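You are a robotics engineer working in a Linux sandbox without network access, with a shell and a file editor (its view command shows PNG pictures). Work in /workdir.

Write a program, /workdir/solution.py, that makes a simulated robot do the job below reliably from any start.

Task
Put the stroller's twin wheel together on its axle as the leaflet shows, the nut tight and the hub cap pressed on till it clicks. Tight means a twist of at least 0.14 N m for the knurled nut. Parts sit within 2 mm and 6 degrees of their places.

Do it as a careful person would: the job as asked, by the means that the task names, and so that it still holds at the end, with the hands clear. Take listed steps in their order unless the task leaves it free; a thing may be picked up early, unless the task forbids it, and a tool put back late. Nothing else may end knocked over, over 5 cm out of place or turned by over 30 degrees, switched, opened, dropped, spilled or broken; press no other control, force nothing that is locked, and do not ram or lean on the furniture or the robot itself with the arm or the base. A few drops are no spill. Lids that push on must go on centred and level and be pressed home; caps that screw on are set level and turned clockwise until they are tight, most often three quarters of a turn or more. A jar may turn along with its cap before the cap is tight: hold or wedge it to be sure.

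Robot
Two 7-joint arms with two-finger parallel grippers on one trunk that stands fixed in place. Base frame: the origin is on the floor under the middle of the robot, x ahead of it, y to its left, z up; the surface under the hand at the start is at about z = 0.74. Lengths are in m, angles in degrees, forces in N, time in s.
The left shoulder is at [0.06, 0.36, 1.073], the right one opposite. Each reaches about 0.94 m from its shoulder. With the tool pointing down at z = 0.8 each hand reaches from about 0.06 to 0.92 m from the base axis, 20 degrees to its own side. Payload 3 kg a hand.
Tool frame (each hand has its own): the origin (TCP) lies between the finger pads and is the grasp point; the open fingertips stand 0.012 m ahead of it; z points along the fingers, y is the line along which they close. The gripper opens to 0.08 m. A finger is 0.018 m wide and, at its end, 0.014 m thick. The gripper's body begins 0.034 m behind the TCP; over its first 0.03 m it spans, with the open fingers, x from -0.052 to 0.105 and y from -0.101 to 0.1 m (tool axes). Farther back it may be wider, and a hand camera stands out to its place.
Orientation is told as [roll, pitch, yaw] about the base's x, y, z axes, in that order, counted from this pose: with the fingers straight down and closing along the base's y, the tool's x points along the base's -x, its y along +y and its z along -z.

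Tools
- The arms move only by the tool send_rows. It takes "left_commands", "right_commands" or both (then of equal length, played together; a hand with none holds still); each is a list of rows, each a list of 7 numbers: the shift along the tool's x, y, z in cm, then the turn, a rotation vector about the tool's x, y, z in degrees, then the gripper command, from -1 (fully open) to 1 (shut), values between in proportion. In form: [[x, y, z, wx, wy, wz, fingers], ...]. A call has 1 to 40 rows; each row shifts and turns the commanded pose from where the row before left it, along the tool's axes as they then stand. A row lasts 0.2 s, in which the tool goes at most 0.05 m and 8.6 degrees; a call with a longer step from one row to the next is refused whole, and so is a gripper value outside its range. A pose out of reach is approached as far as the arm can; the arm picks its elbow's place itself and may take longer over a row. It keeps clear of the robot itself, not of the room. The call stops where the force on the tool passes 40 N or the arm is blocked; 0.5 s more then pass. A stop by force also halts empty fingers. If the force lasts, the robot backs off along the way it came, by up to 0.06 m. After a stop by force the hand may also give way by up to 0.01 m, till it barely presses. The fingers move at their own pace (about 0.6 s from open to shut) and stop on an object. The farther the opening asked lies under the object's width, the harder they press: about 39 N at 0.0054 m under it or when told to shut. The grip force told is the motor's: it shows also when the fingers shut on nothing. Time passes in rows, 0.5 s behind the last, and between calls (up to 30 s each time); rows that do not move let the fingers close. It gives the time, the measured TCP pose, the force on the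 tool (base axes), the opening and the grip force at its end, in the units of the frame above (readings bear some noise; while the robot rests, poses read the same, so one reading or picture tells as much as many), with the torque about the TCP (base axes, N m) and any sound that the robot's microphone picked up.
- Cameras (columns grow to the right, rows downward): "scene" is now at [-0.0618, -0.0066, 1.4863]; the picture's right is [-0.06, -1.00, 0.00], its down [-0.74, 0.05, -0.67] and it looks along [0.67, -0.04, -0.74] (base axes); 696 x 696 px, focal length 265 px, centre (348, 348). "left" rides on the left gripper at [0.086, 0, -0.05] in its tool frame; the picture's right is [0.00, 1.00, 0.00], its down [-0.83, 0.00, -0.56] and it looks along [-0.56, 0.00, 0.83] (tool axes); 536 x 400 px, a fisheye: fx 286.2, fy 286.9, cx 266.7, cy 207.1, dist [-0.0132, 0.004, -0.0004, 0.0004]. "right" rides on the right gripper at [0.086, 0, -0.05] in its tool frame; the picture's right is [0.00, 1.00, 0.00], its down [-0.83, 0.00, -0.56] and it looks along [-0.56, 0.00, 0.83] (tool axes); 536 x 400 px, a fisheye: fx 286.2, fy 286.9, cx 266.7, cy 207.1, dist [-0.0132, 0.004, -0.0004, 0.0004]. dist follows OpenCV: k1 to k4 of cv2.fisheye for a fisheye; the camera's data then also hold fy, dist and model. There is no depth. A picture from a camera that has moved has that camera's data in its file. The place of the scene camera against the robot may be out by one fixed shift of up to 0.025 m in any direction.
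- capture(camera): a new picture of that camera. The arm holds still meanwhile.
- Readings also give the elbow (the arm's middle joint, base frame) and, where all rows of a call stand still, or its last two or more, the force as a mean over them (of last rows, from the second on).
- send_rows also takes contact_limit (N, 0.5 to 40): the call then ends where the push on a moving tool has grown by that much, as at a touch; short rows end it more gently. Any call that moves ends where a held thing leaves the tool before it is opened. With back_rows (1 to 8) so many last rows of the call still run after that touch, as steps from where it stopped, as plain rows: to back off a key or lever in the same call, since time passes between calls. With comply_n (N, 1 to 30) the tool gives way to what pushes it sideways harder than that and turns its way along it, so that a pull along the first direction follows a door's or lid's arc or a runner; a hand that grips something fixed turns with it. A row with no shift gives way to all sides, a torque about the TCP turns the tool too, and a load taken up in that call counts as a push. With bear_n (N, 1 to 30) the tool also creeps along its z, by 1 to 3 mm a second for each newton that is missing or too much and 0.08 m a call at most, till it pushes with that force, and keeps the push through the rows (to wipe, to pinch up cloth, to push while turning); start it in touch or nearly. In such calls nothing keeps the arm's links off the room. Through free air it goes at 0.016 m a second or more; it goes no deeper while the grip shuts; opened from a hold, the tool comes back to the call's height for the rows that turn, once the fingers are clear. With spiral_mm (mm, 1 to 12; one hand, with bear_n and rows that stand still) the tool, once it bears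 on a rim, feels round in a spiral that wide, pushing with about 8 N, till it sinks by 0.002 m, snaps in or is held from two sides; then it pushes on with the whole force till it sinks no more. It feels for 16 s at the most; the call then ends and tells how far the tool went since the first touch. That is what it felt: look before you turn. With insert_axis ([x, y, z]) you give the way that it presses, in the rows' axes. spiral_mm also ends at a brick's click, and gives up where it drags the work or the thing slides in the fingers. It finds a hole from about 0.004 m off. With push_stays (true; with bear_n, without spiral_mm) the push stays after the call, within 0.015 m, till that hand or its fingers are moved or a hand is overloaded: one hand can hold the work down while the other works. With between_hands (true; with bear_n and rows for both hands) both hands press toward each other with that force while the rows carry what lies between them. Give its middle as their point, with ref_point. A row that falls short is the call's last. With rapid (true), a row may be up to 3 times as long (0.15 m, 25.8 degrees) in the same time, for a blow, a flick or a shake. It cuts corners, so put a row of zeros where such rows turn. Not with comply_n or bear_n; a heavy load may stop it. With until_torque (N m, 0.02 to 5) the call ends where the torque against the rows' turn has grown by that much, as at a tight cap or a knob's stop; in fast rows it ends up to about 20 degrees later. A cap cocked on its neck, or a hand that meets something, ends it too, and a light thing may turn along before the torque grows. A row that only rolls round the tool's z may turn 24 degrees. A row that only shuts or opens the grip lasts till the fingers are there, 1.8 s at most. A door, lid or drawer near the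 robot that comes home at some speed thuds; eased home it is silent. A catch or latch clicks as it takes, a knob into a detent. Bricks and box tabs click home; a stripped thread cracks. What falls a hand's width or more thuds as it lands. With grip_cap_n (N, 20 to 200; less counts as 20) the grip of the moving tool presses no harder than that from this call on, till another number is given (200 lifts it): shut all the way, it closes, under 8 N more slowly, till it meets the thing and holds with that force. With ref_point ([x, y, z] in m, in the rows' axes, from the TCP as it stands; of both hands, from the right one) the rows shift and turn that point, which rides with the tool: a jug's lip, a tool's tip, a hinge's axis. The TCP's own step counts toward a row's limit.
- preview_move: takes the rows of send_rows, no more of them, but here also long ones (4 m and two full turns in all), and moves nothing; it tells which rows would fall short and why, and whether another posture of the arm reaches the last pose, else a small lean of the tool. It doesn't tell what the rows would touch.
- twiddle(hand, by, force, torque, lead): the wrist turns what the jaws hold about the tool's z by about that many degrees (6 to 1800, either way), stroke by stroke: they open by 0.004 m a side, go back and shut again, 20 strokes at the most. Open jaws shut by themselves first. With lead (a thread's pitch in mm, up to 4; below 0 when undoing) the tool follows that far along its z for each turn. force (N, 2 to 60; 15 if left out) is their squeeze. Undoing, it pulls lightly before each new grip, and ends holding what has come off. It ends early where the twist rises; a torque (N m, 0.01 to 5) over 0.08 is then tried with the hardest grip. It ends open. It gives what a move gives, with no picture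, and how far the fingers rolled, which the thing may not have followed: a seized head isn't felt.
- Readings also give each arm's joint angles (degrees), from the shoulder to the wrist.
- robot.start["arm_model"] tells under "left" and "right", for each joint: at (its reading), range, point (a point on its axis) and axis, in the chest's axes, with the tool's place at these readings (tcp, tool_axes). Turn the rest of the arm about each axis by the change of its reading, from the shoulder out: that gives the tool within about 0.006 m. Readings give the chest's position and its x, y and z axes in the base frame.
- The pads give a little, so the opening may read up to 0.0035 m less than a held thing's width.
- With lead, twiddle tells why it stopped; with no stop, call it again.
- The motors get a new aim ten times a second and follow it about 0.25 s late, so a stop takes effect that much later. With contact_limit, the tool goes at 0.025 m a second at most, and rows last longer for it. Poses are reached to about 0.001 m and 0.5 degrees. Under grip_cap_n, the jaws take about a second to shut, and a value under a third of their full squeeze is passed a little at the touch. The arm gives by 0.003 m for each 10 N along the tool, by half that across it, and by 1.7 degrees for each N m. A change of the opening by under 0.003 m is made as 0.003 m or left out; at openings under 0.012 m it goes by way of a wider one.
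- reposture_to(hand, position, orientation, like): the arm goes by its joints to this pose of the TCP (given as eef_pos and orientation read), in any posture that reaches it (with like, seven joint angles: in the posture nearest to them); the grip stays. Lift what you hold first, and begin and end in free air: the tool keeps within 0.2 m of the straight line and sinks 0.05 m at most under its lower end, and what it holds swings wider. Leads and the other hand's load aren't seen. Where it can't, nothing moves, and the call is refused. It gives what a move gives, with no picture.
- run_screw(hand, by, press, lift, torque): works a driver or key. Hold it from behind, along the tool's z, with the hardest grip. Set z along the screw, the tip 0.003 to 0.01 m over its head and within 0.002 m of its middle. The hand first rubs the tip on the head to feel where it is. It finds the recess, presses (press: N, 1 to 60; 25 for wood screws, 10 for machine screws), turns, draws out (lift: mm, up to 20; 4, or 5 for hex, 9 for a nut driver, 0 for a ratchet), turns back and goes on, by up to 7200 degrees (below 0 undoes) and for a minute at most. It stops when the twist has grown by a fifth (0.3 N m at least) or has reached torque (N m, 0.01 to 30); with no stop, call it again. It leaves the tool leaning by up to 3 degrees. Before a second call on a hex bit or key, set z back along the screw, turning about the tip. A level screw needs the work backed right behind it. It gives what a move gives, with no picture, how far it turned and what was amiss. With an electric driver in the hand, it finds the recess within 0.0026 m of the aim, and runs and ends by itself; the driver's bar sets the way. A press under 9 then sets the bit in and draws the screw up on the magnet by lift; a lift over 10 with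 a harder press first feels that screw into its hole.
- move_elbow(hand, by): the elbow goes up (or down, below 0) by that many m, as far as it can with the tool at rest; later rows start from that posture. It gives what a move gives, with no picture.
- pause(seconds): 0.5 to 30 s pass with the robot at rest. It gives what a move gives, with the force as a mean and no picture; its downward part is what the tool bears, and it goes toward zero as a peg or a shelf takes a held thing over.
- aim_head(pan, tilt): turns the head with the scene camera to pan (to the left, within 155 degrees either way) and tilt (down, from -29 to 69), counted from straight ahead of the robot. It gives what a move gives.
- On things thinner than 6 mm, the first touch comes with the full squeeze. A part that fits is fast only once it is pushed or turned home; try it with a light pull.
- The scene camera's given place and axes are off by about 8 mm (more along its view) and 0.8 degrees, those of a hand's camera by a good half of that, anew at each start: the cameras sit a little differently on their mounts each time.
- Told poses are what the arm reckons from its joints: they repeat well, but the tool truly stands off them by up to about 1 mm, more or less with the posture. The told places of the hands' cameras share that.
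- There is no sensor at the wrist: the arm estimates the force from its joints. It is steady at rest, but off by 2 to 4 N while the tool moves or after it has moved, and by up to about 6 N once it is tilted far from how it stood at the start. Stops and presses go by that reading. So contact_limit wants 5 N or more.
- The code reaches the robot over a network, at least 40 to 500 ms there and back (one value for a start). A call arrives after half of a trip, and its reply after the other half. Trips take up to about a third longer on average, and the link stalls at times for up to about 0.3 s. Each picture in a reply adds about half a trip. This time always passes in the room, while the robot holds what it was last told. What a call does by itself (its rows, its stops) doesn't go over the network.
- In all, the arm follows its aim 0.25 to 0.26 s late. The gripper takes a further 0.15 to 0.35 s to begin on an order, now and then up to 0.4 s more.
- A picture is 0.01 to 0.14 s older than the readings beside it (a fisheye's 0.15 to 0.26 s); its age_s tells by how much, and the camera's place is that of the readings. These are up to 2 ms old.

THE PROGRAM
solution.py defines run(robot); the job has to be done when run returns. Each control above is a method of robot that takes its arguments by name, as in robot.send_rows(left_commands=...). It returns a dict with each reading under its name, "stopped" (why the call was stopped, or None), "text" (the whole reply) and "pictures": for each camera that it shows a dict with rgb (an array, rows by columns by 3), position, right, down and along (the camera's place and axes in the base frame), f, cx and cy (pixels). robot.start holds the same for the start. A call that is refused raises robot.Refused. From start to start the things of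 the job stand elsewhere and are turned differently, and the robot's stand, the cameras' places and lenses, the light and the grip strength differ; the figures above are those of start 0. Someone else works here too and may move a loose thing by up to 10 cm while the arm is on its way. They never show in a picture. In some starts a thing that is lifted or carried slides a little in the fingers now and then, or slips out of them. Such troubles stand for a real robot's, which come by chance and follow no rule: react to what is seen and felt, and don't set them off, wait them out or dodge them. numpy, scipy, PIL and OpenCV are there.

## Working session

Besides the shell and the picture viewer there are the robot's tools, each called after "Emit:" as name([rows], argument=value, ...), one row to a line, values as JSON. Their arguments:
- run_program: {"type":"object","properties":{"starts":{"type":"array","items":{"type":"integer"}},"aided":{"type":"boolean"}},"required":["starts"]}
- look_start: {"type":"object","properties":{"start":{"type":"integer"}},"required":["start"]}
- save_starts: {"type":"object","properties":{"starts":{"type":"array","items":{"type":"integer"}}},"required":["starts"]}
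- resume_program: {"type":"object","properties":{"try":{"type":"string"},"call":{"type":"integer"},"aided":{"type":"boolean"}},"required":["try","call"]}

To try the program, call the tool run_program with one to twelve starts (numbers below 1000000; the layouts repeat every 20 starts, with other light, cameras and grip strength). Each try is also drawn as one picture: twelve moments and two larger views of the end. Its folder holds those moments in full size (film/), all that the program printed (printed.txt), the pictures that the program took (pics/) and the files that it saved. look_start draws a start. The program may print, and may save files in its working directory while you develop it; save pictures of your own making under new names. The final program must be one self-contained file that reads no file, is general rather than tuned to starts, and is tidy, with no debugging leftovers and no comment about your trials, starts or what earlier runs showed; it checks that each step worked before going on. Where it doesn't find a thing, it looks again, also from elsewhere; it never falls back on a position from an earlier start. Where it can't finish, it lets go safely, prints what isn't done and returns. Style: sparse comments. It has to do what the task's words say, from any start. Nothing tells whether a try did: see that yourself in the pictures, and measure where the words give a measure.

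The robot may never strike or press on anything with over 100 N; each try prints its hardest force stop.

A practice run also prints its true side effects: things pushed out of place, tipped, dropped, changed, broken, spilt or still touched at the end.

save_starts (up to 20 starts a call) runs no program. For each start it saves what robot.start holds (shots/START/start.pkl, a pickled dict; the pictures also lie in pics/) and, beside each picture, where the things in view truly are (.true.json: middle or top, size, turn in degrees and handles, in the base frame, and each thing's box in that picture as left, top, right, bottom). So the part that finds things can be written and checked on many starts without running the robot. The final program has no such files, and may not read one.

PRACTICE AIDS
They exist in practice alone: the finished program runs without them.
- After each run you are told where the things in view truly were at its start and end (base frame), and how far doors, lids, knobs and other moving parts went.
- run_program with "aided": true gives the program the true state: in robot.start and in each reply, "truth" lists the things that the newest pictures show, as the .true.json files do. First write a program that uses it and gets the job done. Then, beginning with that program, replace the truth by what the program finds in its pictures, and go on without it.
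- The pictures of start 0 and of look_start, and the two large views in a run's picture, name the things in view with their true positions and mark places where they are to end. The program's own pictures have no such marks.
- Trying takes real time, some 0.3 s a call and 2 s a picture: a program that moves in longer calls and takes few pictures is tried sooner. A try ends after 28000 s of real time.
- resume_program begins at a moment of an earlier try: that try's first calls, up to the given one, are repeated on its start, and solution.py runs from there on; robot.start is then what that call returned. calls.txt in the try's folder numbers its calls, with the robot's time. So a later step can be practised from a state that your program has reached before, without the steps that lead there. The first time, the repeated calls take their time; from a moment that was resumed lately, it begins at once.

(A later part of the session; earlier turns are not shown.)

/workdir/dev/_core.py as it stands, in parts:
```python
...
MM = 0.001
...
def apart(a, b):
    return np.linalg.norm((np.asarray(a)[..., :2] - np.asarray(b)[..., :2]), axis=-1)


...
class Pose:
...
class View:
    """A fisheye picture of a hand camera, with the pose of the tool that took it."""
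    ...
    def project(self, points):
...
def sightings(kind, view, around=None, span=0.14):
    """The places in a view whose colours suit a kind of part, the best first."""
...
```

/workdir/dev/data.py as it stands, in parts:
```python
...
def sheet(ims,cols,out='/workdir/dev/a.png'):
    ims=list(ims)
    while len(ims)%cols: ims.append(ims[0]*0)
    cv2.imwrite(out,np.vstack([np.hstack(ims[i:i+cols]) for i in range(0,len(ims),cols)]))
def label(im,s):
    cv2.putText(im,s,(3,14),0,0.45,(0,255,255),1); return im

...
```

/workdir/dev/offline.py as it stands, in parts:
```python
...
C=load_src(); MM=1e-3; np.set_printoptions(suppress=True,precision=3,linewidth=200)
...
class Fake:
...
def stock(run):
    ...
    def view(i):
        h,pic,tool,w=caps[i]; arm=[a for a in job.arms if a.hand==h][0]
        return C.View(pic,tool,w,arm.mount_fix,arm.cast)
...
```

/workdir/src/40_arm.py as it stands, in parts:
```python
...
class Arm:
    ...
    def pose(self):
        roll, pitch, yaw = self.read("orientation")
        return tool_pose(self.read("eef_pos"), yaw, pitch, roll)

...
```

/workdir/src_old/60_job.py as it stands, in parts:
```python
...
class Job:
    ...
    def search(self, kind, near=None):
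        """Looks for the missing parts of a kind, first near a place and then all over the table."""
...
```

```bash
cd /workdir; sed -n 301,560p src/60_job.py; cat dev/tumble_tail.py dev/offline.py dev/build.py
```

```text
        def gap(other):
            return apart(other.pose.p, thing.pose.p) - other.kind.sweep

        near = sorted((t for t in self.bench.things if t is not thing and not t.lost and gap(t) < 0.12), key=gap)
        culprits = [t for t in near if plan_grip(self.bench.without(t), self.arms, thing)]
        note("ROOM", *culprits)
        for other in (culprits or near)[:2]:
            if self.attempt(self.move_aside, other, 0.08, False):
                return

    def shake_out(self, wheel):
        """Lifts a wheel, tips out what may lie in it and stands it elsewhere."""
        arm = self.pick_up(wheel, False).arm
        arm.rise(arm.aim.p[2] + 0.045, 0.01)
        level, centre = arm.aim, arm.carried.middle
        heights = self.bench.without(wheel).heights(10 * MM)
        for roll in (40, -40):
            poses = [Pose(centre + R @ (level.p - centre), R @ level.R)
                     for R in (turn(np.radians(k * roll) * level.R[:, 0]) for k in (0.5, 1, 0.5, 0))]
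            if all(arm.reaches(p) and self.bench.lift_needed(heights, p.place(BODY)) < 0 for p in poses):
                note("tilt", roll)
                for pose in poses:
                    arm.move(pose, 0.02, rest=1)
        self.lay_down(arm, 0.17)

    def stand_axle(self):
        """Makes the axle wheel lie level where both hands reach it."""
        axle, bench = self.axle, self.bench
        for _ in range(4):
            on_edge = 0 < bench.inset(bench.on_board)[bench.grid.index(axle.pose.p)] < 35 * MM
            if axle.pose.tilt < 1 and not on_edge and shared_room(self.tip) > 0:
                return
            self.attempt(self.move_aside, axle)
            self.find(axle)
        raise Setback("the axle wheel could not be laid level")

    def clear_round_axle(self):
        """Moves away the small parts that the hand could no longer get at under the bracket and the upper wheel."""
        for thing in self.bench.things:
            if thing.kind in (WASHER, BEARING, NUT, CAP) and apart(thing.pose.p, self.tip) < 0.165:
                self.attempt(self.move_aside, thing)

    def fetch(self, thing):
        """Takes a part in a grip that is fit for the axle, laying it better first if need be. Returns the arm."""
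        for least in (0, 0.03, 0.06, 0.09):
            self.sight_axle(self.arms_near(thing.pose.p)[0])
            grip = self.pick_up(thing)
            if grip.firm:
                return grip.arm
            self.lay_down(grip.arm, least)
        raise Setback(f"the {thing.kind.name} could not be gripped squarely")

    # ---- on the axle

    def on_axle(self, part):
        return not part.kind.handle and apart(part.middle, self.tip) < 3.5 * MM and part.foot < self.tip[2] + 1 * MM

    def sunk(self, arm):
        """How far the held part's foot is below the tip of the axle."""
        return self.tip[2] - arm.carried.pose.p[2] + arm.thing.kind.height

    def sink(self, arm, depth, step, force=6):
        return arm.lower(arm.aim.shifted((self.sunk(arm) - depth) * UP), step, force)

    def measure_hold(self, arm, views):
        """Measures how the part lies in the hand. Tells whether it was plain to see."""
        hold, share = fit_in_hand(arm.thing.kind, arm.hold, views)
        note("in hand", np.round(hold.step_from(arm.hold) * [1e3, 1e3, 1e3, 57.3, 57.3, 57.3], 1), "share %.2f" % share, Held(arm, arm.thing.kind, hold))
        if share > 0.25:
            arm.hold = hold
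        return share > 0.25

    def line_up(self, arm):
        """Brings the held part upright over the axle, its foot just above the tip."""
        kind = arm.thing.kind
        yaw = plan_threading(self.bench, arm, self.tip + kind.height * UP)

        def above(gap):
            return over(self.tip + (kind.height + gap) * UP, yaw, arm.hold)

        beside = above(0.03)
        self.travel(arm, beside.shifted(-55 * MM * unit(beside.R[:, 0] * [1, 1, 0])))
        views = [arm.look()]
        arm.move(above(0.03), 0.02)
        arm.move(above(14 * MM), 0.01)
        views.append(arm.look())
        if not self.track_axle(arm, views):
            raise Setback("the axle wheel is not where it was")
        if not self.measure_hold(arm, views):
            raise Setback(f"the {kind.name} lies badly in the fingers")
        arm.move(above(3 * MM), 5 * MM, rest=1)
        arm.settle()

    def enter(self, arm):
        """Sets the held part's hole on the tip of the axle, and sees that it is really on."""
        kind = arm.thing.kind
        for _ in range(3):
            self.line_up(arm)
            met = self.sink(arm, 7 * MM, 0.8 * MM)
            note("enter", met, "%.1f" % (self.sunk(arm) / MM), arm.read("wrist_force"))
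            caught = met and self.sunk(arm) < 4 * MM
            if caught and kind is not NUT:
                arm.feel_round(3)
                note("SPIRAL", "%.1f" % (self.sunk(arm) / MM), arm.readings["stopped"])
            views = [arm.look()]
            if caught:
                self.track_axle(arm, views)
            plain, off = self.measure_hold(arm, views), apart(arm.carried.middle, self.tip)
            note("entered? off %.1f sunk %.1f tilt %.1f" % (off / MM, self.sunk(arm) / MM, arm.carried.pose.tilt))
            if kind is NUT and plain and off < 1.8 * MM and arm.carried.pose.tilt < 4:
                return
            if kind is not NUT and plain and off < 3.5 * MM and self.sunk(arm) > 3 * MM:
                return
            note("NOT ENTERED")
            arm.rise(arm.aim.p[2] + max(0, self.sunk(arm)) + 0.015, 3 * MM)
        raise Setback(f"the {kind.name} did not go on the axle")

    def slide_down(self, arm, seat):
        """Takes the held part down the axle as far as the hand can go, and lets it slide home."""
        kind, tool, sunk = arm.thing.kind, arm.pose, self.sunk(arm)
        below = self.axle.pose.p[2] + max([0] + [top for k, top in self.bench.stack if k.radius > kind.width / 2])
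        palm = (30 * MM - 6 * MM * np.hypot(*tool.axis[:2]) + tool.local(self.tip)[2]) / abs(tool.axis[2])
        fingers = tool.place(finger_points(kind.width, kind.width))[:, 2].min() - below - 1.5 * MM
        home = self.axle.kind.handle - seat + kind.height - 1 * MM
        depth = min(sunk + palm, sunk + fingers, home)
        if depth > sunk + 0.5 * MM:
            met = self.sink(arm, depth, 1.5 * MM)
            note("sink", met, "%.1f" % ((depth - self.sunk(arm)) / MM), arm.read("wrist_force"))
            if met and kind in (BRACKET, WHEEL) and self.sunk(arm) < depth - 3 * MM:
                arm.feel_round(2)
                note("SPIRAL", "%.1f" % ((depth - self.sunk(arm)) / MM), arm.readings["stopped"])
        self.axle.pose = Pose(np.r_[arm.carried.middle[:2], self.axle.pose.p[2]])
        arm.let_go()

    def wind(self, arm, span, step, **options):
        """Turns the held nut clockwise by so many degrees, bearing on it so that the wheel does not turn along."""
        steps = np.outer([0] * 4 + [-step] * int(span // step), np.r_[0, 0, 0, np.radians(arm.hold.axis)])
        push = float(np.clip(0.45 * arm.read("grasp_force"), 10, 14))
        arm.bear(steps, push, ref_point=arm.hold.p.tolist(), **options)
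        note("  wind %.0f left %.0f z %.4f" % (span, arm.twist(arm.pose) + TWIST, arm.pose.p[2]), arm.read("moment"), arm.read("wrist_force"), arm.width, bool(arm.readings['stopped']))

    def stroke(self, arm):
        """Turns the nut as far as it or the wrist goes. Returns the twist that falls away as the jaws open."""
        self.wind(arm, min(arm.twist(arm.pose) + TWIST - 20, 288), 8, until_torque=0.25)
        self.wind(arm, 6, 1.5)
        loaded = arm.read("moment")[2]
        arm.unclasp()
        note("  twist %.2f" % (loaded - arm.read("moment")[2]), "spring %.1f" % (arm.angles(arm.aim)[0] - arm.angles(arm.pose)[0]))
        return loaded - arm.read("moment")[2]

    def screw_down(self, arm, seat):
        """Runs the held nut down the thread, till it has twice borne the twist that makes it tight."""
        nut, top, proofs = arm.thing, arm.carried.pose.p[2], 0
        for _ in range(24):
            start = arm.twist(arm.pose)
            proofs += self.stroke(arm) >= TIGHT
            if proofs == 2:
                arm.withdraw()
                return
            top = max(top - PITCH * (start - arm.twist(arm.pose)) / 360, self.axle.pose.p[2] + seat)
            nut.pose = Pose(np.r_[nut.middle[:2], top])
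            grip = nut.pose.p + (FINGERTIP - NUT.depth) * UP
            arm.rise(grip[2])
            arm.move(tool_pose(grip, arm.middle_yaw(grip) + TWIST - 10))
            arm.lift_elbow()
            arm.rest()
            arm.settle()
            arm.clasp(nut)
        raise Setback("the nut does not get tight")

    def press_home(self, arm, seat):
        """Presses the held cap down over the nut till it clicks."""
        arm.heard = ""
        for force in (8, 14, 22, 30):
            self.sink(arm, self.axle.kind.handle - seat + CAP.height + 10 * MM, 0.8 * MM, force)
            note("cap", force, "%.1f" % (self.sunk(arm) / MM), arm.read("wrist_force"), arm.heard)
            if "snap" in arm.heard or "click" in arm.heard:
                arm.let_go()
                return
        raise Setback("the cap did not click")

    def drive_home(self, arm, seat):
        {NUT: self.screw_down, CAP: self.press_home}.get(arm.thing.kind, self.slide_down)(arm, seat)

    def put_on(self, part, seat):
        arm = self.fetch(part)
        self.enter(arm)
        self.drive_home(arm, seat)

    def coax(self, part, seat):
        """Helps on a part that is on the axle but not home: by hand, or out of the hand's reach by shaking."""
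        grip = plan_grip(self.bench, self.arms_near(self.tip), part)
        note("COAX", bool(grip))
        if grip and grip.firm:
            self.close_on(part, grip)
            self.drive_home(grip.arm, seat)
        else:
            self.shake_out(self.axle)
            part.lose(self.tip)

    def rise_on_axle(self, part, seat):
        """Looks for a part on the axle from several sides. Returns how far it is above its seat, or None."""
        arm = self.axle_seen_by or self.arms_near(self.tip)[0]
        twist = np.clip(arm.twist(arm.aim), -140, 140)
        arm.opening = OPEN
        for turns in ((0, 70), (140, 105), (35, 175)):
            self.sight_axle(arm)
            yaws = arm.middle_yaw(self.tip) + twist - np.copysign(turns, twist)
            views = [self.view_from(arm, np.r_[self.tip[:2], TRAVEL], yaw) for yaw in yaws]
            if not self.track_axle(arm, views):
                continue
            rise = height_on_axle(part.kind, self.axle.pose.shifted(seat * UP), self.tip, views)
            note("on axle", rise and round(rise / MM, 1), Thing(part.kind, self.axle.pose.shifted((seat + (rise or 0)) * UP)))
            if rise is not None:
                part.pose, part.lost = Pose(self.axle.pose.p + (seat + rise) * UP, upright(part.pose.R, UP)), False
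                return rise
        part.lose(self.tip)
        return None

    def mount(self, kind, seat):
        """Puts the next part on the axle, and does not leave off till it is seen in its place."""
        part = min((t for t in self.bench.things if t.kind is kind), key=lambda t: apart(t.pose.p, self.tip) - t.lost)
        rise = None
        for _ in range(7):
            driven = self.attempt(self.put_on if rise is None else self.coax, part, seat)
            rise = self.rise_on_axle(part, seat) if apart(part.pose.p, self.tip) < 0.03 else None
            if rise is not None and rise < SEATED and (driven or kind not in (NUT, CAP)):
                self.bench.add_to_axle(part, seat)
                return
        raise Setback(f"the {kind.name} could not be put in its place")

    def work(self):
        for arm in self.arms:
            arm.move(tool_pose([min(arm.aim.p[0], 0.46), arm.aim.p[1], 0.98]))
        if not any(self.attempt(self.take_stock, *survey) for survey in SURVEYS):
            raise Setback("the wheel with the axle was not found")
        self.stand_axle()
        for kind, seat in STEPS:
            note("==", kind.name)
            if kind is BRACKET:
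                self.clear_round_axle()
            self.mount(kind, seat)


def run(robot):
    job = Job(robot)
    try:
        job.work()
        print("The twin wheel is assembled, with the nut tight and the cap clicked on.")
    except Setback as trouble:
        job.recover()
        left = STEPS[len(job.bench.stack) if job.bench else 0:]
        print(f"Not finished: {trouble}. Still to go on: {', '.join(kind.name for kind, _ in left)}.")
    with suppress(Setback):
        for arm in job.arms:
            job.park(arm)


def _truth(kind, near):
    ts = [t for t in _S.get('now', []) if t['name'] == _NAMES[kind.name]]
    return min(ts, key=lambda t: apart(np.array(t['centre']), near)) if ts else None
def _tumble(self, part, rng):
    arm = self.pick_up(part).arm
    spot = self.bench.free_spots(part, arm.hand, 0)[0]
    if part.kind is BRACKET:
        yaw = arm.middle_yaw(spot) + rng.uniform(-20, 20); x = arm.hold.R[:, 0]
        pose = tool_pose(np.r_[spot[:2], 0.93], yaw, *(rng.uniform(45, 60) * np.abs(x[[1, 0]])))
    else:
        pose = tool_pose(np.r_[spot[:2], 0.93], -90 * SIDE[arm.hand] + rng.uniform(-20, 20), rng.uniform(60, 80))
    pose = pose.shifted([0, max(0, 0.1 - pose.p[1] * SIDE[arm.hand]) * SIDE[arm.hand] * 0, 0])
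    self.travel(arm, pose)
    low = max(self.bench.lift_needed(self.bench.without(part).heights(0.01), arm.aim.place(BODY)) + 0.015, 0.83 - arm.aim.p[2])
    arm.lower(arm.aim.shifted(low * UP), 5 * MM, 10)
    arm.unclasp(); arm.rest(8); arm.withdraw()
    part.lose(spot); note('TUMBLED', part.kind.name)
def _collect(self):
    for arm in self.arms:
        arm.move(tool_pose([min(arm.aim.p[0], 0.46), arm.aim.p[1], 0.98]))
    self.take_stock(*SURVEYS[0])
    rng = np.random.default_rng(int(abs(self.arms[0].mount_fix[0]) * 1e9))
    for part in [t for k in (CAP, NUT, BEARING, BRACKET, SPACER) for t in self.bench.things if t.kind is k]:
        if self.attempt(_tumble, self, part, rng):
            place = part.pose.p
            with suppress(Setback):
                self.views_of(place); t = _truth(part.kind, place)
                if t:
                    place = np.array(t['centre']); self.views_of(place); self.views_of(place, 60)
                    t = _truth(part.kind, place) or t
                    note('SAMPLE', part.kind.name.split()[-1], np.round(t['centre'], 3), 'tilt', t['tilt'])
                    part.pose, part.lost = Pose(place + part.kind.height / 2 * UP, yaw_turn(t['yaw'])), False
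                    print(part.kind.name.split()[-1], int(t['tilt']), end='; ')
Job.work = _collect
import sys; sys.path.insert(0,'/workdir/dev')
from data import *
C=load_src(); MM=1e-3; np.set_printoptions(suppress=True,precision=3,linewidth=200)
def captures(run):
    log=pickle.load(open(f'/workdir/runs/{run}/tap.pkl','rb'))
    out=[]
    for n,(name,k,r) in enumerate(log):
        if name=='capture':
            h=k['camera']; pr=log[n-1][2]
            ro,pi,ya=pr[h+'_orientation']; pic=r['pictures'][h]; pic['truth']=r.get('truth')
            out.append((h,pic,C.tool_pose(pr[h+'_eef_pos'],ya,pi,ro),pr[h+'_grip_width']))
    return log,out
class Fake:
    pass
def stock(run):
    log,caps=captures(run); rb=Fake(); rb.start=log[0][2]
    job=C.Job(rb); job.k=0
    def view(i):
        h,pic,tool,w=caps[i]; arm=[a for a in job.arms if a.hand==h][0]
        return C.View(pic,tool,w,arm.mount_fix,arm.cast)
    def vf(arm,place,yaw):
        job.k+=1; assert caps[job.k-1][0]==arm.hand; return view(job.k-1)
    job.view_from=vf; job.view=view; job.caps=caps
    job.take_stock(*C.SURVEYS[0])
    return job
def show(t): return '%s %s tilt %.0f q%.2f'%(t.kind.name,t.middle,t.pose.tilt,t.score)
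import glob,sys,re
src='\n\n'.join(open(f).read() for f in sorted(glob.glob('/workdir/src/[0-9]*.py')))
if len(sys.argv)>1 and sys.argv[1]=='final':
    src=re.sub(r'def note\(\*words\):\n    pass\n\n\n','',src)
    src=re.sub(r'(?m)^ *note\(.*\n','',src)
else:
    src+=open('/workdir/dev/debug_tail.py').read()
    for extra in sys.argv[1:]: src+=open('/workdir/dev/'+extra+'_tail.py').read()
compile(src,'solution.py','exec')
open('/workdir/solution.py','w').write(src)
print(len(src.splitlines()),'lines')
```

```bash
cd /workdir/dev; cat crop.py; cat debug_tail.py; for s in 0 4 7 11 12 13 17 2; do echo == $s; grep -h -E "SAMPLE" ../runs/024_start$s/log.txt | cut -c1-150; done
```

```text
import sys,glob,cv2,numpy as np
from data import sheet,label
ims=[]
for a in sys.argv[3:]:
    run,p,*box=a.split(':')
    f=sorted(glob.glob(f'/workdir/runs/{run}/pics/*.png')); f=[x for x in f if not x.split('/')[-1].startswith('000_')]
    import pickle
    log=pickle.load(open(f'/workdir/runs/{run}/tap.pkl','rb')) if not ims or run!=last else log; last=run
    pics=[list(r['pictures'].values())[0]['rgb'] for n,k,r in log if n=='capture']
    im=np.ascontiguousarray(pics[int(p)][:,:,::-1])
    if box:
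        x,y,h=map(int,box); im=im[max(y-h,0):y+h,max(x-h,0):x+h]
    s=int(sys.argv[2]); im=cv2.resize(im,(s*im.shape[1]//im.shape[0],s),interpolation=cv2.INTER_CUBIC)
    ims.append(label(im,a[4:]))
W=max(i.shape[1] for i in ims); ims=[cv2.copyMakeBorder(i,0,0,0,W-i.shape[1],0) for i in ims]
sheet(ims,int(sys.argv[1]),'/tmp/a.png')


# ======== practice logging (not part of the final program)
import pickle as _pickle, traceback as _tb, time as _time
_S = dict(log=[], truth={}, t=0.0, n=0, lines=[])
_NAMES = {'twin wheel': 'axle wheel', 'axle wheel': 'axle wheel', 'loose wheel': 'loose wheel', 'brake ring': 'brake ring', 'washer': 'nylon washer', 'bearing': 'ball bearing',
          'spacer sleeve': 'spacer sleeve', 'leg bracket': 'leg bracket', 'knurled nut': 'knurled nut', 'hub cap': 'hub cap'}
def Held(arm, kind, hold):
    return Thing(kind, arm.pose @ hold)
def _show(x):
    if not isinstance(x, Thing):
        return str(x)
    c = x.middle if not x.kind.handle else x.pose.place(31 * MM * UP)
    s = '[%s %.3f,%.3f,%.4f t%.0f q%.2f' % (x.kind.name.split()[-1][:5], *c, x.pose.tilt, x.score)
    ts = [t for t in _S.get('now', []) if t['name'] == _NAMES[x.kind.name]]
    if ts:
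        t = min(ts, key=lambda t: np.linalg.norm(t['centre'] - c))
        s += ' err %.1f,%.1f,%.1f T%d' % (*((c - t['centre']) / MM), t['tilt'])
        if x.kind is NUT: s += ' axleyaw %s' % [t['yaw'] for t in _S['now'] if t['name'] == 'axle wheel']
    return s + ']'
def note(*w):
    np.set_printoptions(suppress=True, linewidth=200, precision=2)
    _S['lines'].append('%4.0f #%d p%d ' % (_S['t'], _S['n'], _S.get('pics', 0) - 1) + ' '.join(map(_show, w)))
class _Tap:
    def __init__(s, robot):
        s._r = robot; s.start = robot.start; s.Refused = robot.Refused
        _S['log'].append(('start', {}, robot.start))
    def __getattr__(s, name):
        f = getattr(s._r, name)
        def call(**k):
            r = f(**k); _S['n'] += 1
            _S['t'] = r.get('time_s', _S['t'])
            if name == 'capture':
                _S['pics'] = _S.get('pics', 0) + 1
                if 'truth' in r: _S['now'] = [t for t in r['truth'] if 'size' in t]
            _S['log'].append((name, k, r))
            odd = [key for key in r if 'leant' in key or 'slip' in key or ('reach' in key and name == 'send_rows')]
            st = r.get('stopped')
            if odd or (st and 'as much as was asked' not in st and 'until_torque' not in k and 'spiral_mm' not in k): note('!!', (st or '')[:170], odd)
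            if r.get('heard'): note('HEARD', r['heard'])
            return r
        return call
_run = run
def run(robot):
    t0 = _time.process_time()
    try:
        _run(_Tap(robot))
    except Exception:
        note('CRASH', _tb.format_exc()[-900:]); print(_tb.format_exc()[-600:])
    finally:
        open('log.txt', 'w').write('\n'.join(_S['lines']) + '\n')
        _pickle.dump(_S['log'], open('tap.pkl', 'wb'))
        print('cpu %.0f s; flags:' % (_time.process_time() - t0), ' | '.join(l[5:90].replace("SETBACK the","") for l in _S["lines"] if "left the tool" not in l and any(k in l for k in ("SETBACK", "!!", "COAX", "NOT ENT")))[:_S.get("flagw", 400)], 'spirals', sum('SPIRAL' in l for l in _S['lines']))
== 0
 168 #120 p26 SAMPLE cap [ 0.59 -0.33  0.77] tilt 180
 238 #171 p35 SAMPLE nut [0.65 0.21 0.76] tilt 0
 314 #223 p44 SAMPLE bearing [0.69 0.34 0.75] tilt 180
 388 #276 p53 SAMPLE bearing [0.69 0.19 0.75] tilt 0
 470 #331 p62 SAMPLE bracket [ 0.45 -0.15  0.76] tilt 0
 550 #384 p71 SAMPLE sleeve [0.7  0.21 0.76] tilt 90
== 4
 161 #122 p26 SAMPLE cap [ 0.61 -0.36  0.77] tilt 90
 238 #176 p35 SAMPLE nut [ 0.39 -0.02  0.75] tilt 180
 310 #232 p44 SAMPLE bearing [0.69 0.19 0.75] tilt 180
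 378 #282 p53 SAMPLE bearing [0.69 0.32 0.75] tilt 0
 458 #339 p65 SAMPLE sleeve [0.76 0.13 0.76] tilt 90
== 7
 199 #138 p29 SAMPLE nut [ 0.6  -0.27  0.76] tilt 0
 274 #189 p38 SAMPLE bearing [0.74 0.3  0.76] tilt 90
 350 #242 p47 SAMPLE bearing [0.73 0.13 0.75] tilt 180
 443 #302 p56 SAMPLE bracket [ 0.41 -0.03  0.76] tilt 0
 527 #359 p65 SAMPLE sleeve [0.77 0.17 0.76] tilt 90
== 11
 164 #123 p26 SAMPLE cap [ 0.62 -0.33  0.77] tilt 180
 236 #173 p35 SAMPLE nut [ 0.39 -0.03  0.75] tilt 90
 314 #227 p44 SAMPLE bearing [0.75 0.32 0.75] tilt 0
 380 #277 p53 SAMPLE bearing [0.74 0.16 0.75] tilt 0
 456 #329 p62 SAMPLE bracket [ 0.48 -0.13  0.76] tilt 0
 526 #381 p71 SAMPLE sleeve [0.66 0.03 0.76] tilt 90
== 12
 160 #117 p26 SAMPLE cap [ 0.62 -0.36  0.77] tilt 180
 239 #168 p35 SAMPLE nut [0.48 0.04 0.75] tilt 90
 314 #220 p44 SAMPLE bearing [0.74 0.32 0.75] tilt 0
 381 #269 p53 SAMPLE bearing [0.68 0.13 0.75] tilt 180
 453 #321 p62 SAMPLE bracket [0.48 0.36 0.76] tilt 0
 525 #371 p71 SAMPLE sleeve [0.75 0.19 0.76] tilt 90
== 13
 170 #122 p26 SAMPLE cap [ 0.69 -0.36  0.77] tilt 90
 232 #166 p35 SAMPLE nut [ 0.59 -0.14  0.76] tilt 0
 304 #214 p44 SAMPLE bearing [0.69 0.36 0.75] tilt 0
 376 #262 p53 SAMPLE bearing [0.7  0.23 0.75] tilt 0
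 455 #312 p62 SAMPLE bracket [ 0.45 -0.09  0.76] tilt 0
 535 #366 p71 SAMPLE sleeve [0.7  0.16 0.76] tilt 90
== 17
 153 #123 p26 SAMPLE cap [ 0.61 -0.31  0.77] tilt 180
 219 #172 p35 SAMPLE nut [ 0.47 -0.04  0.75] tilt 90
 288 #223 p44 SAMPLE bearing [0.71 0.14 0.75] tilt 180
 354 #274 p53 SAMPLE bearing [0.74 0.32 0.75] tilt 0
 415 #320 p62 SAMPLE bracket [0.51 0.12 0.76] tilt 0
== 2
 158 #116 p26 SAMPLE cap [ 0.66 -0.35  0.77] tilt 90
 266 #190 p38 SAMPLE bearing [0.76 0.19 0.76] tilt 90
 346 #245 p47 SAMPLE bearing [0.78 0.36 0.75] tilt 0
 428 #297 p56 SAMPLE bracket [ 0.49 -0.01  0.76] tilt 0
```

```bash
cd /workdir/dev; export OMP_NUM_THREADS=1; cat data.py; cat > tumb.py <<'E'
from offline import *
import re
def samples(runs=(0,4,7,11,12,13,17,2)):
    out=[]
    for s in runs:
        run='024_start%d'%s; job=stock(run)
        for l in open(f'/workdir/runs/{run}/log.txt'):
            m=re.search(r' p(\d+) SAMPLE (\w+)',l)
            if m:
                p=int(m.group(1)); vs=[job.view(i) for i in range(p-3,p+1)]
                name={'cap':'hub cap','nut':'knurled nut','bearing':'ball bearing','sleeve':'spacer sleeve','bracket':'leg bracket'}[m.group(2)]
                near=np.array([float(x) for x in re.search(r'\[(.*)\]',l).group(1).split()])
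                ts=[t for v in vs for t in v.picture['truth'] if t['name']==name and 'size' in t]
                t=min(ts[::-1],key=lambda t:round(float(np.linalg.norm(np.array(t['centre'])-near)),2))
                out.append(dict(run=run,name=m.group(2),t=t,views=[(v.picture,(v.tool.p,v.tool.R),v.opening,[a for a in job.arms if a.hand==job.caps[p][0]][0].mount_fix,v.cast) for v in vs],p=p))
    return out
def load():
    S=pickle.load(open('/tmp/tumb.pkl','rb'))
    for s in S: s['views']=[C.View(p,C.Pose(*t),o,f,c) for p,t,o,f,c in s['views']]
    return S
if __name__=='__main__':
    pickle.dump(samples(),open('/tmp/tumb.pkl','wb'))
E
time python3 tumb.py
cat > t_sheet.py <<'E'
from tumb import *
S=[s for s in load() if s['name'] in sys.argv[1:] and 20<s['t']['tilt'] and (s['name']=='cap' or s['t']['tilt']<160)]
ims=[]
for s in S:
    print(s['run'],s['t'])
    for v in s['views']:
        u,w=v.project(np.array(s['t']['centre'])).astype(int); h=70 if s['name']=='cap' else 45
        im=cv2.copyMakeBorder(v.rgb.astype(np.uint8),h,h,h,h,0)[w:w+2*h,u:u+2*h,::-1]
        ims.append(label(cv2.resize(im,(230,230),interpolation=cv2.INTER_CUBIC),s['run'][4:]))
sheet(ims,8 if len(S)>4 else 4,'/tmp/a.png')
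E
python3 t_sheet.py cap
```

```text
import pickle,glob,numpy as np,cv2,sys
def load_src(*extra):
    ns={'__name__':'core'}
    import types
    m=types.ModuleType('core'); sys.modules['core']=m
    src=''.join(open(f).read()+'\n\n' for f in sorted(glob.glob('/workdir/src/[0-9]*.py')))
    open('/workdir/dev/_core.py','w').write(src)
    exec(compile(src,'/workdir/dev/_core.py','exec'),m.__dict__)
    return m
def sets():
    for f in sorted(glob.glob('/workdir/runs/013_*/data.pkl')):
        yield int(f.split('start')[1].split('/')[0]),pickle.load(open(f,'rb'))
def overlay(C,edges,pose,view,half=60,size=360,reach=1.5):
    t=C.Trace(edges,pose,view).measure(reach)
    c=t.uv.mean(0) if len(t.uv) else view.project(pose.p); k=size/(2*half)
    M=np.array([[k,0,size/2-k*c[0]],[0,k,size/2-k*c[1]]])
    im=cv2.warpAffine(view.picture['rgb'][:,:,::-1].copy(),M,(size,size),flags=cv2.INTER_CUBIC)
    g=min(2.5,200/max(np.percentile(im,99),1)); im=(im*max(g,1.0)).clip(0,255).astype(np.uint8)
    w=t.weights(pose,1.5) if len(t.uv) else []
    for uv,ww in zip(t.uv,w):
        p=M@np.r_[uv,1]; cv2.circle(im,(int(p[0]*16),int(p[1]*16)),16,(0,255,0) if ww>0.4 else (255,0,255),-1,cv2.LINE_AA,4)
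    return im
def sheet(ims,cols,out='/workdir/dev/a.png'):
    ims=list(ims)
    while len(ims)%cols: ims.append(ims[0]*0)
    cv2.imwrite(out,np.vstack([np.hstack(ims[i:i+cols]) for i in range(0,len(ims),cols)]))
def label(im,s):
    cv2.putText(im,s,(3,14),0,0.45,(0,255,255),1); return im

NAMES={'washer':'nylon washer','bearing':'ball bearing'}
def records(C,what,pattern='runs/*/rec.pkl'):
    kinds={k.name:k for k in vars(C).values() if isinstance(k,C.Kind)}
    for f in sorted(glob.glob('/workdir/'+pattern)):
        for r in pickle.load(open(f,'rb')):
            if r['what']!=what: continue
            r['kind']=kinds[r['kind']]
            vs=[]
            for d in r['views']:
                v=C.View(d['picture'],C.Pose(*d['tool']),d['opening'],np.zeros(6),d['cast']); v.camera=C.Pose(*d['camera']); vs.append(v)
            r['views']=vs
            for k in ('hold','out'):
                if k in r: r[k]=C.Pose(*r[k])
            yield r
def truth_near(view,kind,p):
    ts=[t for t in view.picture['truth'] or [] if t['name']==NAMES.get(kind.name,kind.name) and 'size' in t]
    return min(ts,key=lambda t:np.linalg.norm(t['centre']-p)) if ts else None
024_start0 {'name': 'hub cap', 'centre': [0.586, -0.326, 0.765], 'size': [0.044, 0.044, 0.029], 'yaw': -21.0, 'tilt': 180, 'foot_top_z': [0.75, 0.779]}
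024_start4 {'name': 'hub cap', 'centre': [0.609, -0.356, 0.772], 'size': [0.044, 0.044, 0.029], 'yaw': 154.0, 'tilt': 90, 'foot_top_z': [0.742, 0.803]}
024_start11 {'name': 'hub cap', 'centre': [0.616, -0.333, 0.765], 'size': [0.044, 0.044, 0.029], 'yaw': -173.0, 'tilt': 180, 'foot_top_z': [0.75, 0.779]}
024_start12 {'name': 'hub cap', 'centre': [0.616, -0.357, 0.765], 'size': [0.044, 0.044, 0.029], 'yaw': -78.0, 'tilt': 180, 'foot_top_z': [0.75, 0.779]}
024_start13 {'name': 'hub cap', 'centre': [0.695, -0.357, 0.772], 'size': [0.044, 0.044, 0.029], 'yaw': -8.0, 'tilt': 90, 'foot_top_z': [0.748, 0.797]}
024_start17 {'name': 'hub cap', 'centre': [0.606, -0.308, 0.765], 'size': [0.044, 0.044, 0.029], 'yaw': 110.0, 'tilt': 180, 'foot_top_z': [0.75, 0.779]}
024_start2 {'name': 'hub cap', 'centre': [0.658, -0.352, 0.772], 'size': [0.044, 0.044, 0.029], 'yaw': 161.0, 'tilt': 90, 'foot_top_z': [0.742, 0.802]}
real	0m52.820s
user	0m54.068s
sys	0m1.154s
```

View /tmp/a.png

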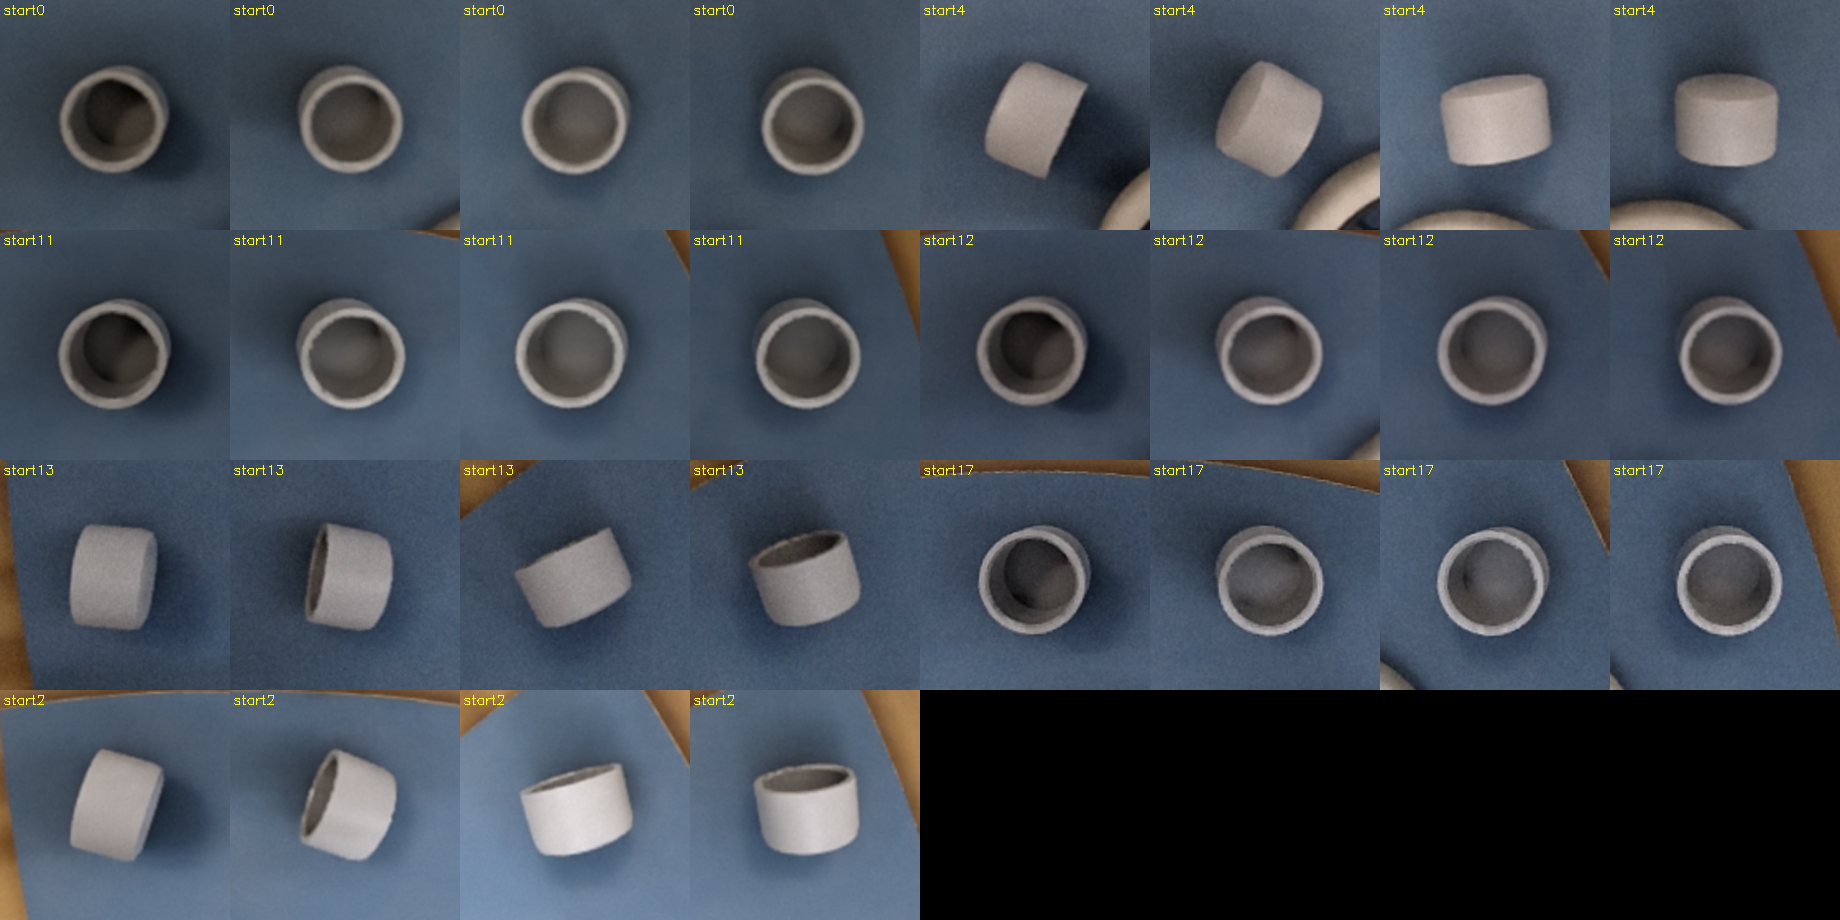

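```bash
cd /workdir/dev; export OMP_NUM_THREADS=1; python3 t_sheet.py nut bearing
```

```text
024_start7 {'name': 'ball bearing', 'centre': [0.743, 0.301, 0.761], 'size': [0.022, 0.022, 0.007], 'yaw': -167.0, 'tilt': 90, 'foot_top_z': [0.745, 0.777]}
024_start11 {'name': 'knurled nut', 'centre': [0.391, -0.033, 0.753], 'size': [0.028, 0.028, 0.012], 'yaw': 168.0, 'tilt': 90, 'foot_top_z': [0.735, 0.771]}
024_start12 {'name': 'knurled nut', 'centre': [0.484, 0.038, 0.753], 'size': [0.028, 0.028, 0.012], 'yaw': -6.0, 'tilt': 90, 'foot_top_z': [0.735, 0.771]}
024_start17 {'name': 'knurled nut', 'centre': [0.469, -0.042, 0.753], 'size': [0.028, 0.028, 0.012], 'yaw': -17.0, 'tilt': 90, 'foot_top_z': [0.735, 0.771]}
024_start2 {'name': 'ball bearing', 'centre': [0.759, 0.19, 0.761], 'size': [0.022, 0.022, 0.007], 'yaw': 172.0, 'tilt': 90, 'foot_top_z': [0.746, 0.777]}
```

View /tmp/a.png

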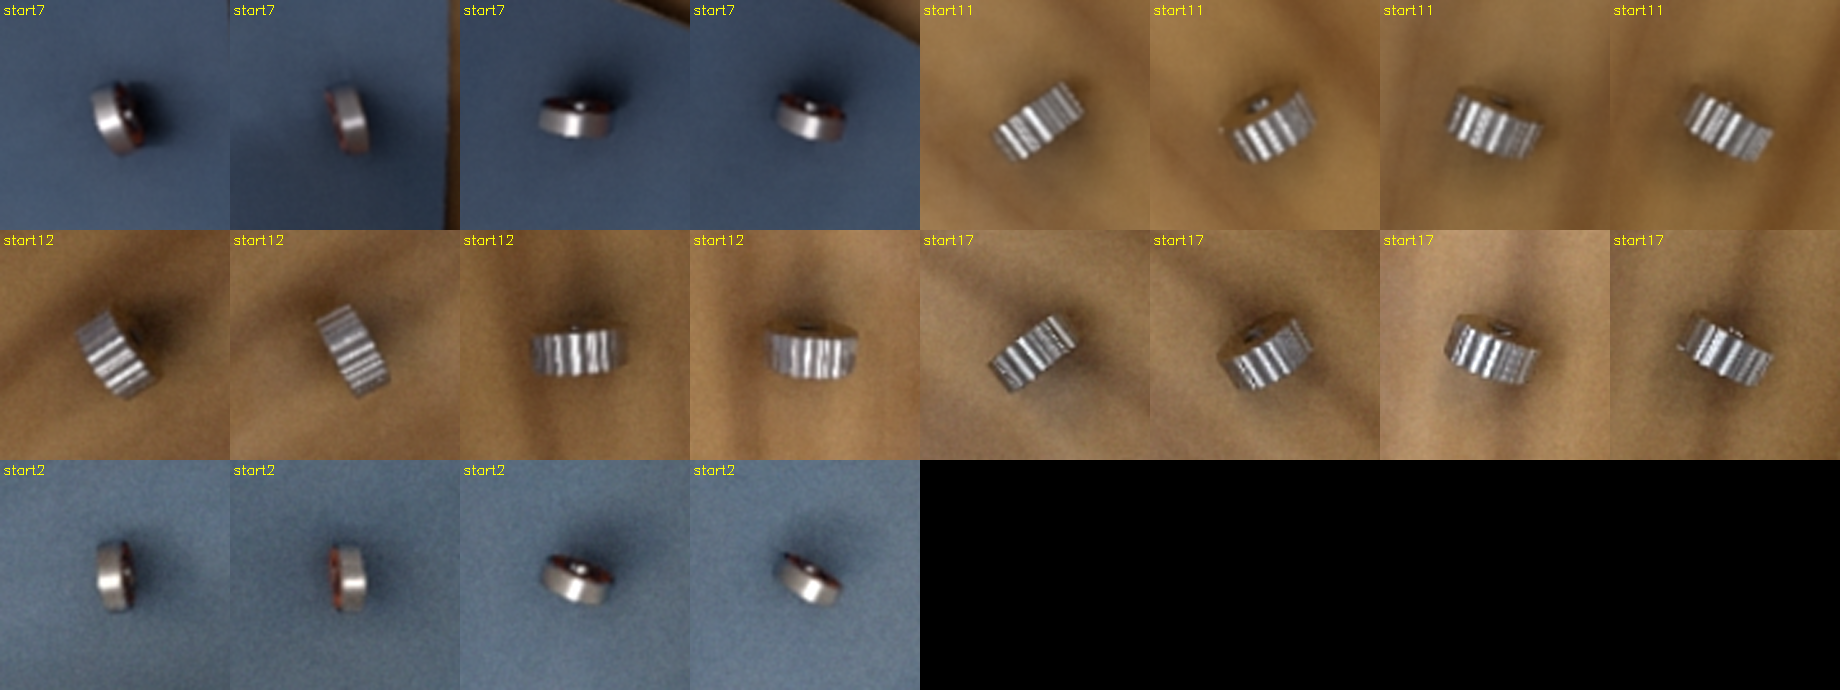

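```bash
cd /workdir/dev; export OMP_NUM_THREADS=1; cat > t_fall.py <<'E'
from tumb import *
K={'cap':C.CAP,'nut':C.NUT,'bearing':C.BEARING,'sleeve':C.SPACER}
for s in load():
    if s['name'] not in K: continue
    k=K[s['name']]; c=np.array(s['t']['centre']); out=[]
    r=k.radius/MM
    gen=C.replace(k,bands=[("other",0,0.55*r,1),("other",1.3*r+4,1.3*r+10,-1)],bands_at=-k.height/2+0*MM,rests_on=C.BOARD)
    for kk in (k,gen):
        sc=[]
        for v in s['views']:
            f=[x for x in C.sightings(kk,v,c) if C.apart(x.pose.p,c)<0.016]
            sc.append('%.2f/%2.0f'%(f[0].score,C.apart(f[0].pose.p,c)/MM) if f else ' --    ')
        out.append(' '.join(sc))
    print(s['run'][4:].ljust(8),s['name'].ljust(8),'%3d'%s['t']['tilt'],' | '.join(out))
E
python3 t_fall.py
```

```text
start0   cap      180  --     0.91/ 8 0.99/ 4 0.89/ 4 | 1.00/ 3 1.00/ 3 1.00/ 3 1.00/ 4
start0   nut        0 0.84/ 1 0.85/ 1 0.85/ 1 0.85/ 1 | 0.90/ 7 0.97/ 5 0.99/ 6 0.96/ 7
start0   bearing  180 0.89/ 2 1.03/ 3 0.78/ 3 0.89/ 3 | 1.00/ 1 1.00/ 1 1.00/ 0 1.00/ 1
start0   bearing    0 0.77/ 3 0.98/ 3 0.85/ 3 0.76/ 3 | 0.96/ 4 0.98/ 4 0.96/ 3 0.89/ 6
start0   sleeve    90 0.85/ 4 0.84/ 3 0.84/ 3 0.82/ 4 | 0.85/ 5 0.86/ 4 0.88/ 5 0.86/ 5
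start4   cap       90 0.91/ 7 0.99/ 3 0.99/ 4 1.00/ 6 | 1.00/ 6 1.00/ 4 1.00/ 4 1.00/ 6
start4   nut      180 0.83/ 3 0.85/ 3 0.85/ 3 0.85/ 4 | 0.97/ 6 0.98/ 6 0.95/ 7 0.91/ 5
start4   bearing  180 0.82/ 2 1.00/ 2 0.86/ 3 0.81/ 3 | 0.98/ 3 0.95/ 3 0.94/ 5 0.86/ 6
start4   bearing    0 0.90/ 2 1.05/ 2 0.84/ 3 0.93/ 3 | 0.96/ 4 0.93/ 5 0.96/ 4 0.92/ 4
start4   sleeve    90 0.91/ 3 0.89/ 1 0.90/ 1 0.91/ 2 | 0.98/ 3 0.96/ 1 0.98/ 2 0.98/ 1
start7   nut        0 0.87/ 1 0.86/ 1 0.87/ 1 0.87/ 1 | 1.00/ 2 0.95/ 7 0.97/ 5 0.99/ 3
start7   bearing   90  --      --      --      --     | 1.00/ 2 0.95/ 4 0.99/ 1 0.99/ 2
start7   bearing  180 0.85/ 2 1.00/ 2 0.87/ 3 0.81/ 3 | 0.87/ 4 1.00/ 2 1.00/ 2 0.82/ 7
start7   sleeve    90 0.91/ 2 0.88/ 0 0.90/ 1 0.90/ 2 | 0.98/ 1 0.96/ 0 0.98/ 2 0.97/ 1
start11  cap      180  --     0.98/10 0.99/ 3 0.92/ 6 | 1.00/ 4 1.00/ 4 1.00/ 4 1.00/ 4
start11  nut       90 0.34/ 6 0.34/ 2 0.36/ 5 0.35/ 3 | 0.94/ 5 0.91/ 5 0.92/ 5 0.93/ 4
start11  bearing    0 0.91/ 1 1.03/ 2 0.79/ 2 0.92/ 2 | 0.93/ 4 0.94/ 3 0.92/ 6 0.93/ 6
start11  bearing    0 0.85/ 2 1.04/ 3 0.87/ 2 0.75/ 3 | 1.00/ 2 1.00/ 1 1.00/ 0 0.94/ 4
start11  sleeve    90 0.91/ 3 0.93/ 2 0.90/ 2 0.91/ 2 | 0.97/ 1 0.98/ 1 0.98/ 1 0.97/ 2
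start12  cap      180  --     0.98/ 8 0.97/ 4 0.91/ 6 | 1.00/ 3 1.00/ 3 1.00/ 2 1.00/ 4
start12  nut       90 0.43/ 7 0.32/ 5 0.33/ 6 0.35/ 6 | 0.94/ 2 0.93/ 2 0.93/ 3 0.91/ 4
start12  bearing    0 0.90/ 2 1.03/ 2 0.88/ 3 0.97/ 2 | 0.94/ 4 0.92/ 4 0.94/ 4 0.94/ 5
start12  bearing  180 0.81/ 3 0.96/ 2 0.97/ 3 0.78/ 3 | 1.00/ 1 1.00/ 4 0.98/ 4 0.87/ 8
start12  sleeve    90 0.91/ 1 0.90/ 2 0.90/ 1 0.92/ 4 | 0.98/ 1 0.97/ 1 0.97/ 2 0.98/ 1
start13  cap       90 0.98/ 4 0.98/ 6 0.95/ 6 0.94/ 9 | 1.00/ 4 1.00/ 4 1.00/ 4 1.00/ 2
start13  nut        0 0.87/ 1 0.87/ 1 0.87/ 1 0.88/ 1 | 1.00/ 2 0.98/ 2 1.00/ 5 1.00/ 3
start13  bearing    0 0.91/ 4 1.05/ 3 0.82/ 2 0.91/ 3 | 0.99/ 4 0.96/ 4 0.99/ 4 0.99/ 4
start13  bearing    0 0.89/ 2 1.02/ 3 0.84/ 2 0.81/ 3 | 0.99/ 3 0.99/ 4 1.00/ 2 0.90/ 6
start13  sleeve    90 0.89/ 0 0.91/ 1 0.90/ 2 0.89/ 1 | 0.97/ 1 0.98/ 1 0.97/ 2 0.96/ 0
start17  cap      180  --     0.97/ 8 0.95/ 4 0.96/ 4 | 1.00/ 3 1.00/ 3 1.00/ 3 1.00/ 4
start17  nut       90 0.30/ 5 0.35/ 7 0.32/ 3 0.35/ 5 | 0.91/ 2 0.94/ 3 0.91/ 3 0.96/ 2
start17  bearing  180 0.80/ 3 0.99/ 3 0.86/ 2 0.78/ 3 | 0.84/ 6 1.00/ 3 0.90/ 4 0.86/ 6
start17  bearing    0 0.93/ 4 1.05/ 3 0.79/ 2 0.90/ 4 | 0.96/ 4 0.94/ 5 0.97/ 5 0.96/ 4
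start2   cap       90 0.96/ 6 0.98/ 7 0.99/ 6 0.97/ 7 | 1.00/ 3 1.00/ 4 1.00/ 3 1.00/ 4
start2   bearing   90  --      --      --      --     | 0.94/ 4 0.96/ 4 0.98/ 3 0.93/ 5
start2   bearing    0 0.84/ 2 1.00/ 3 0.77/ 2 0.87/ 2 | 0.99/ 4 0.92/ 6 0.99/ 4 0.98/ 6
```

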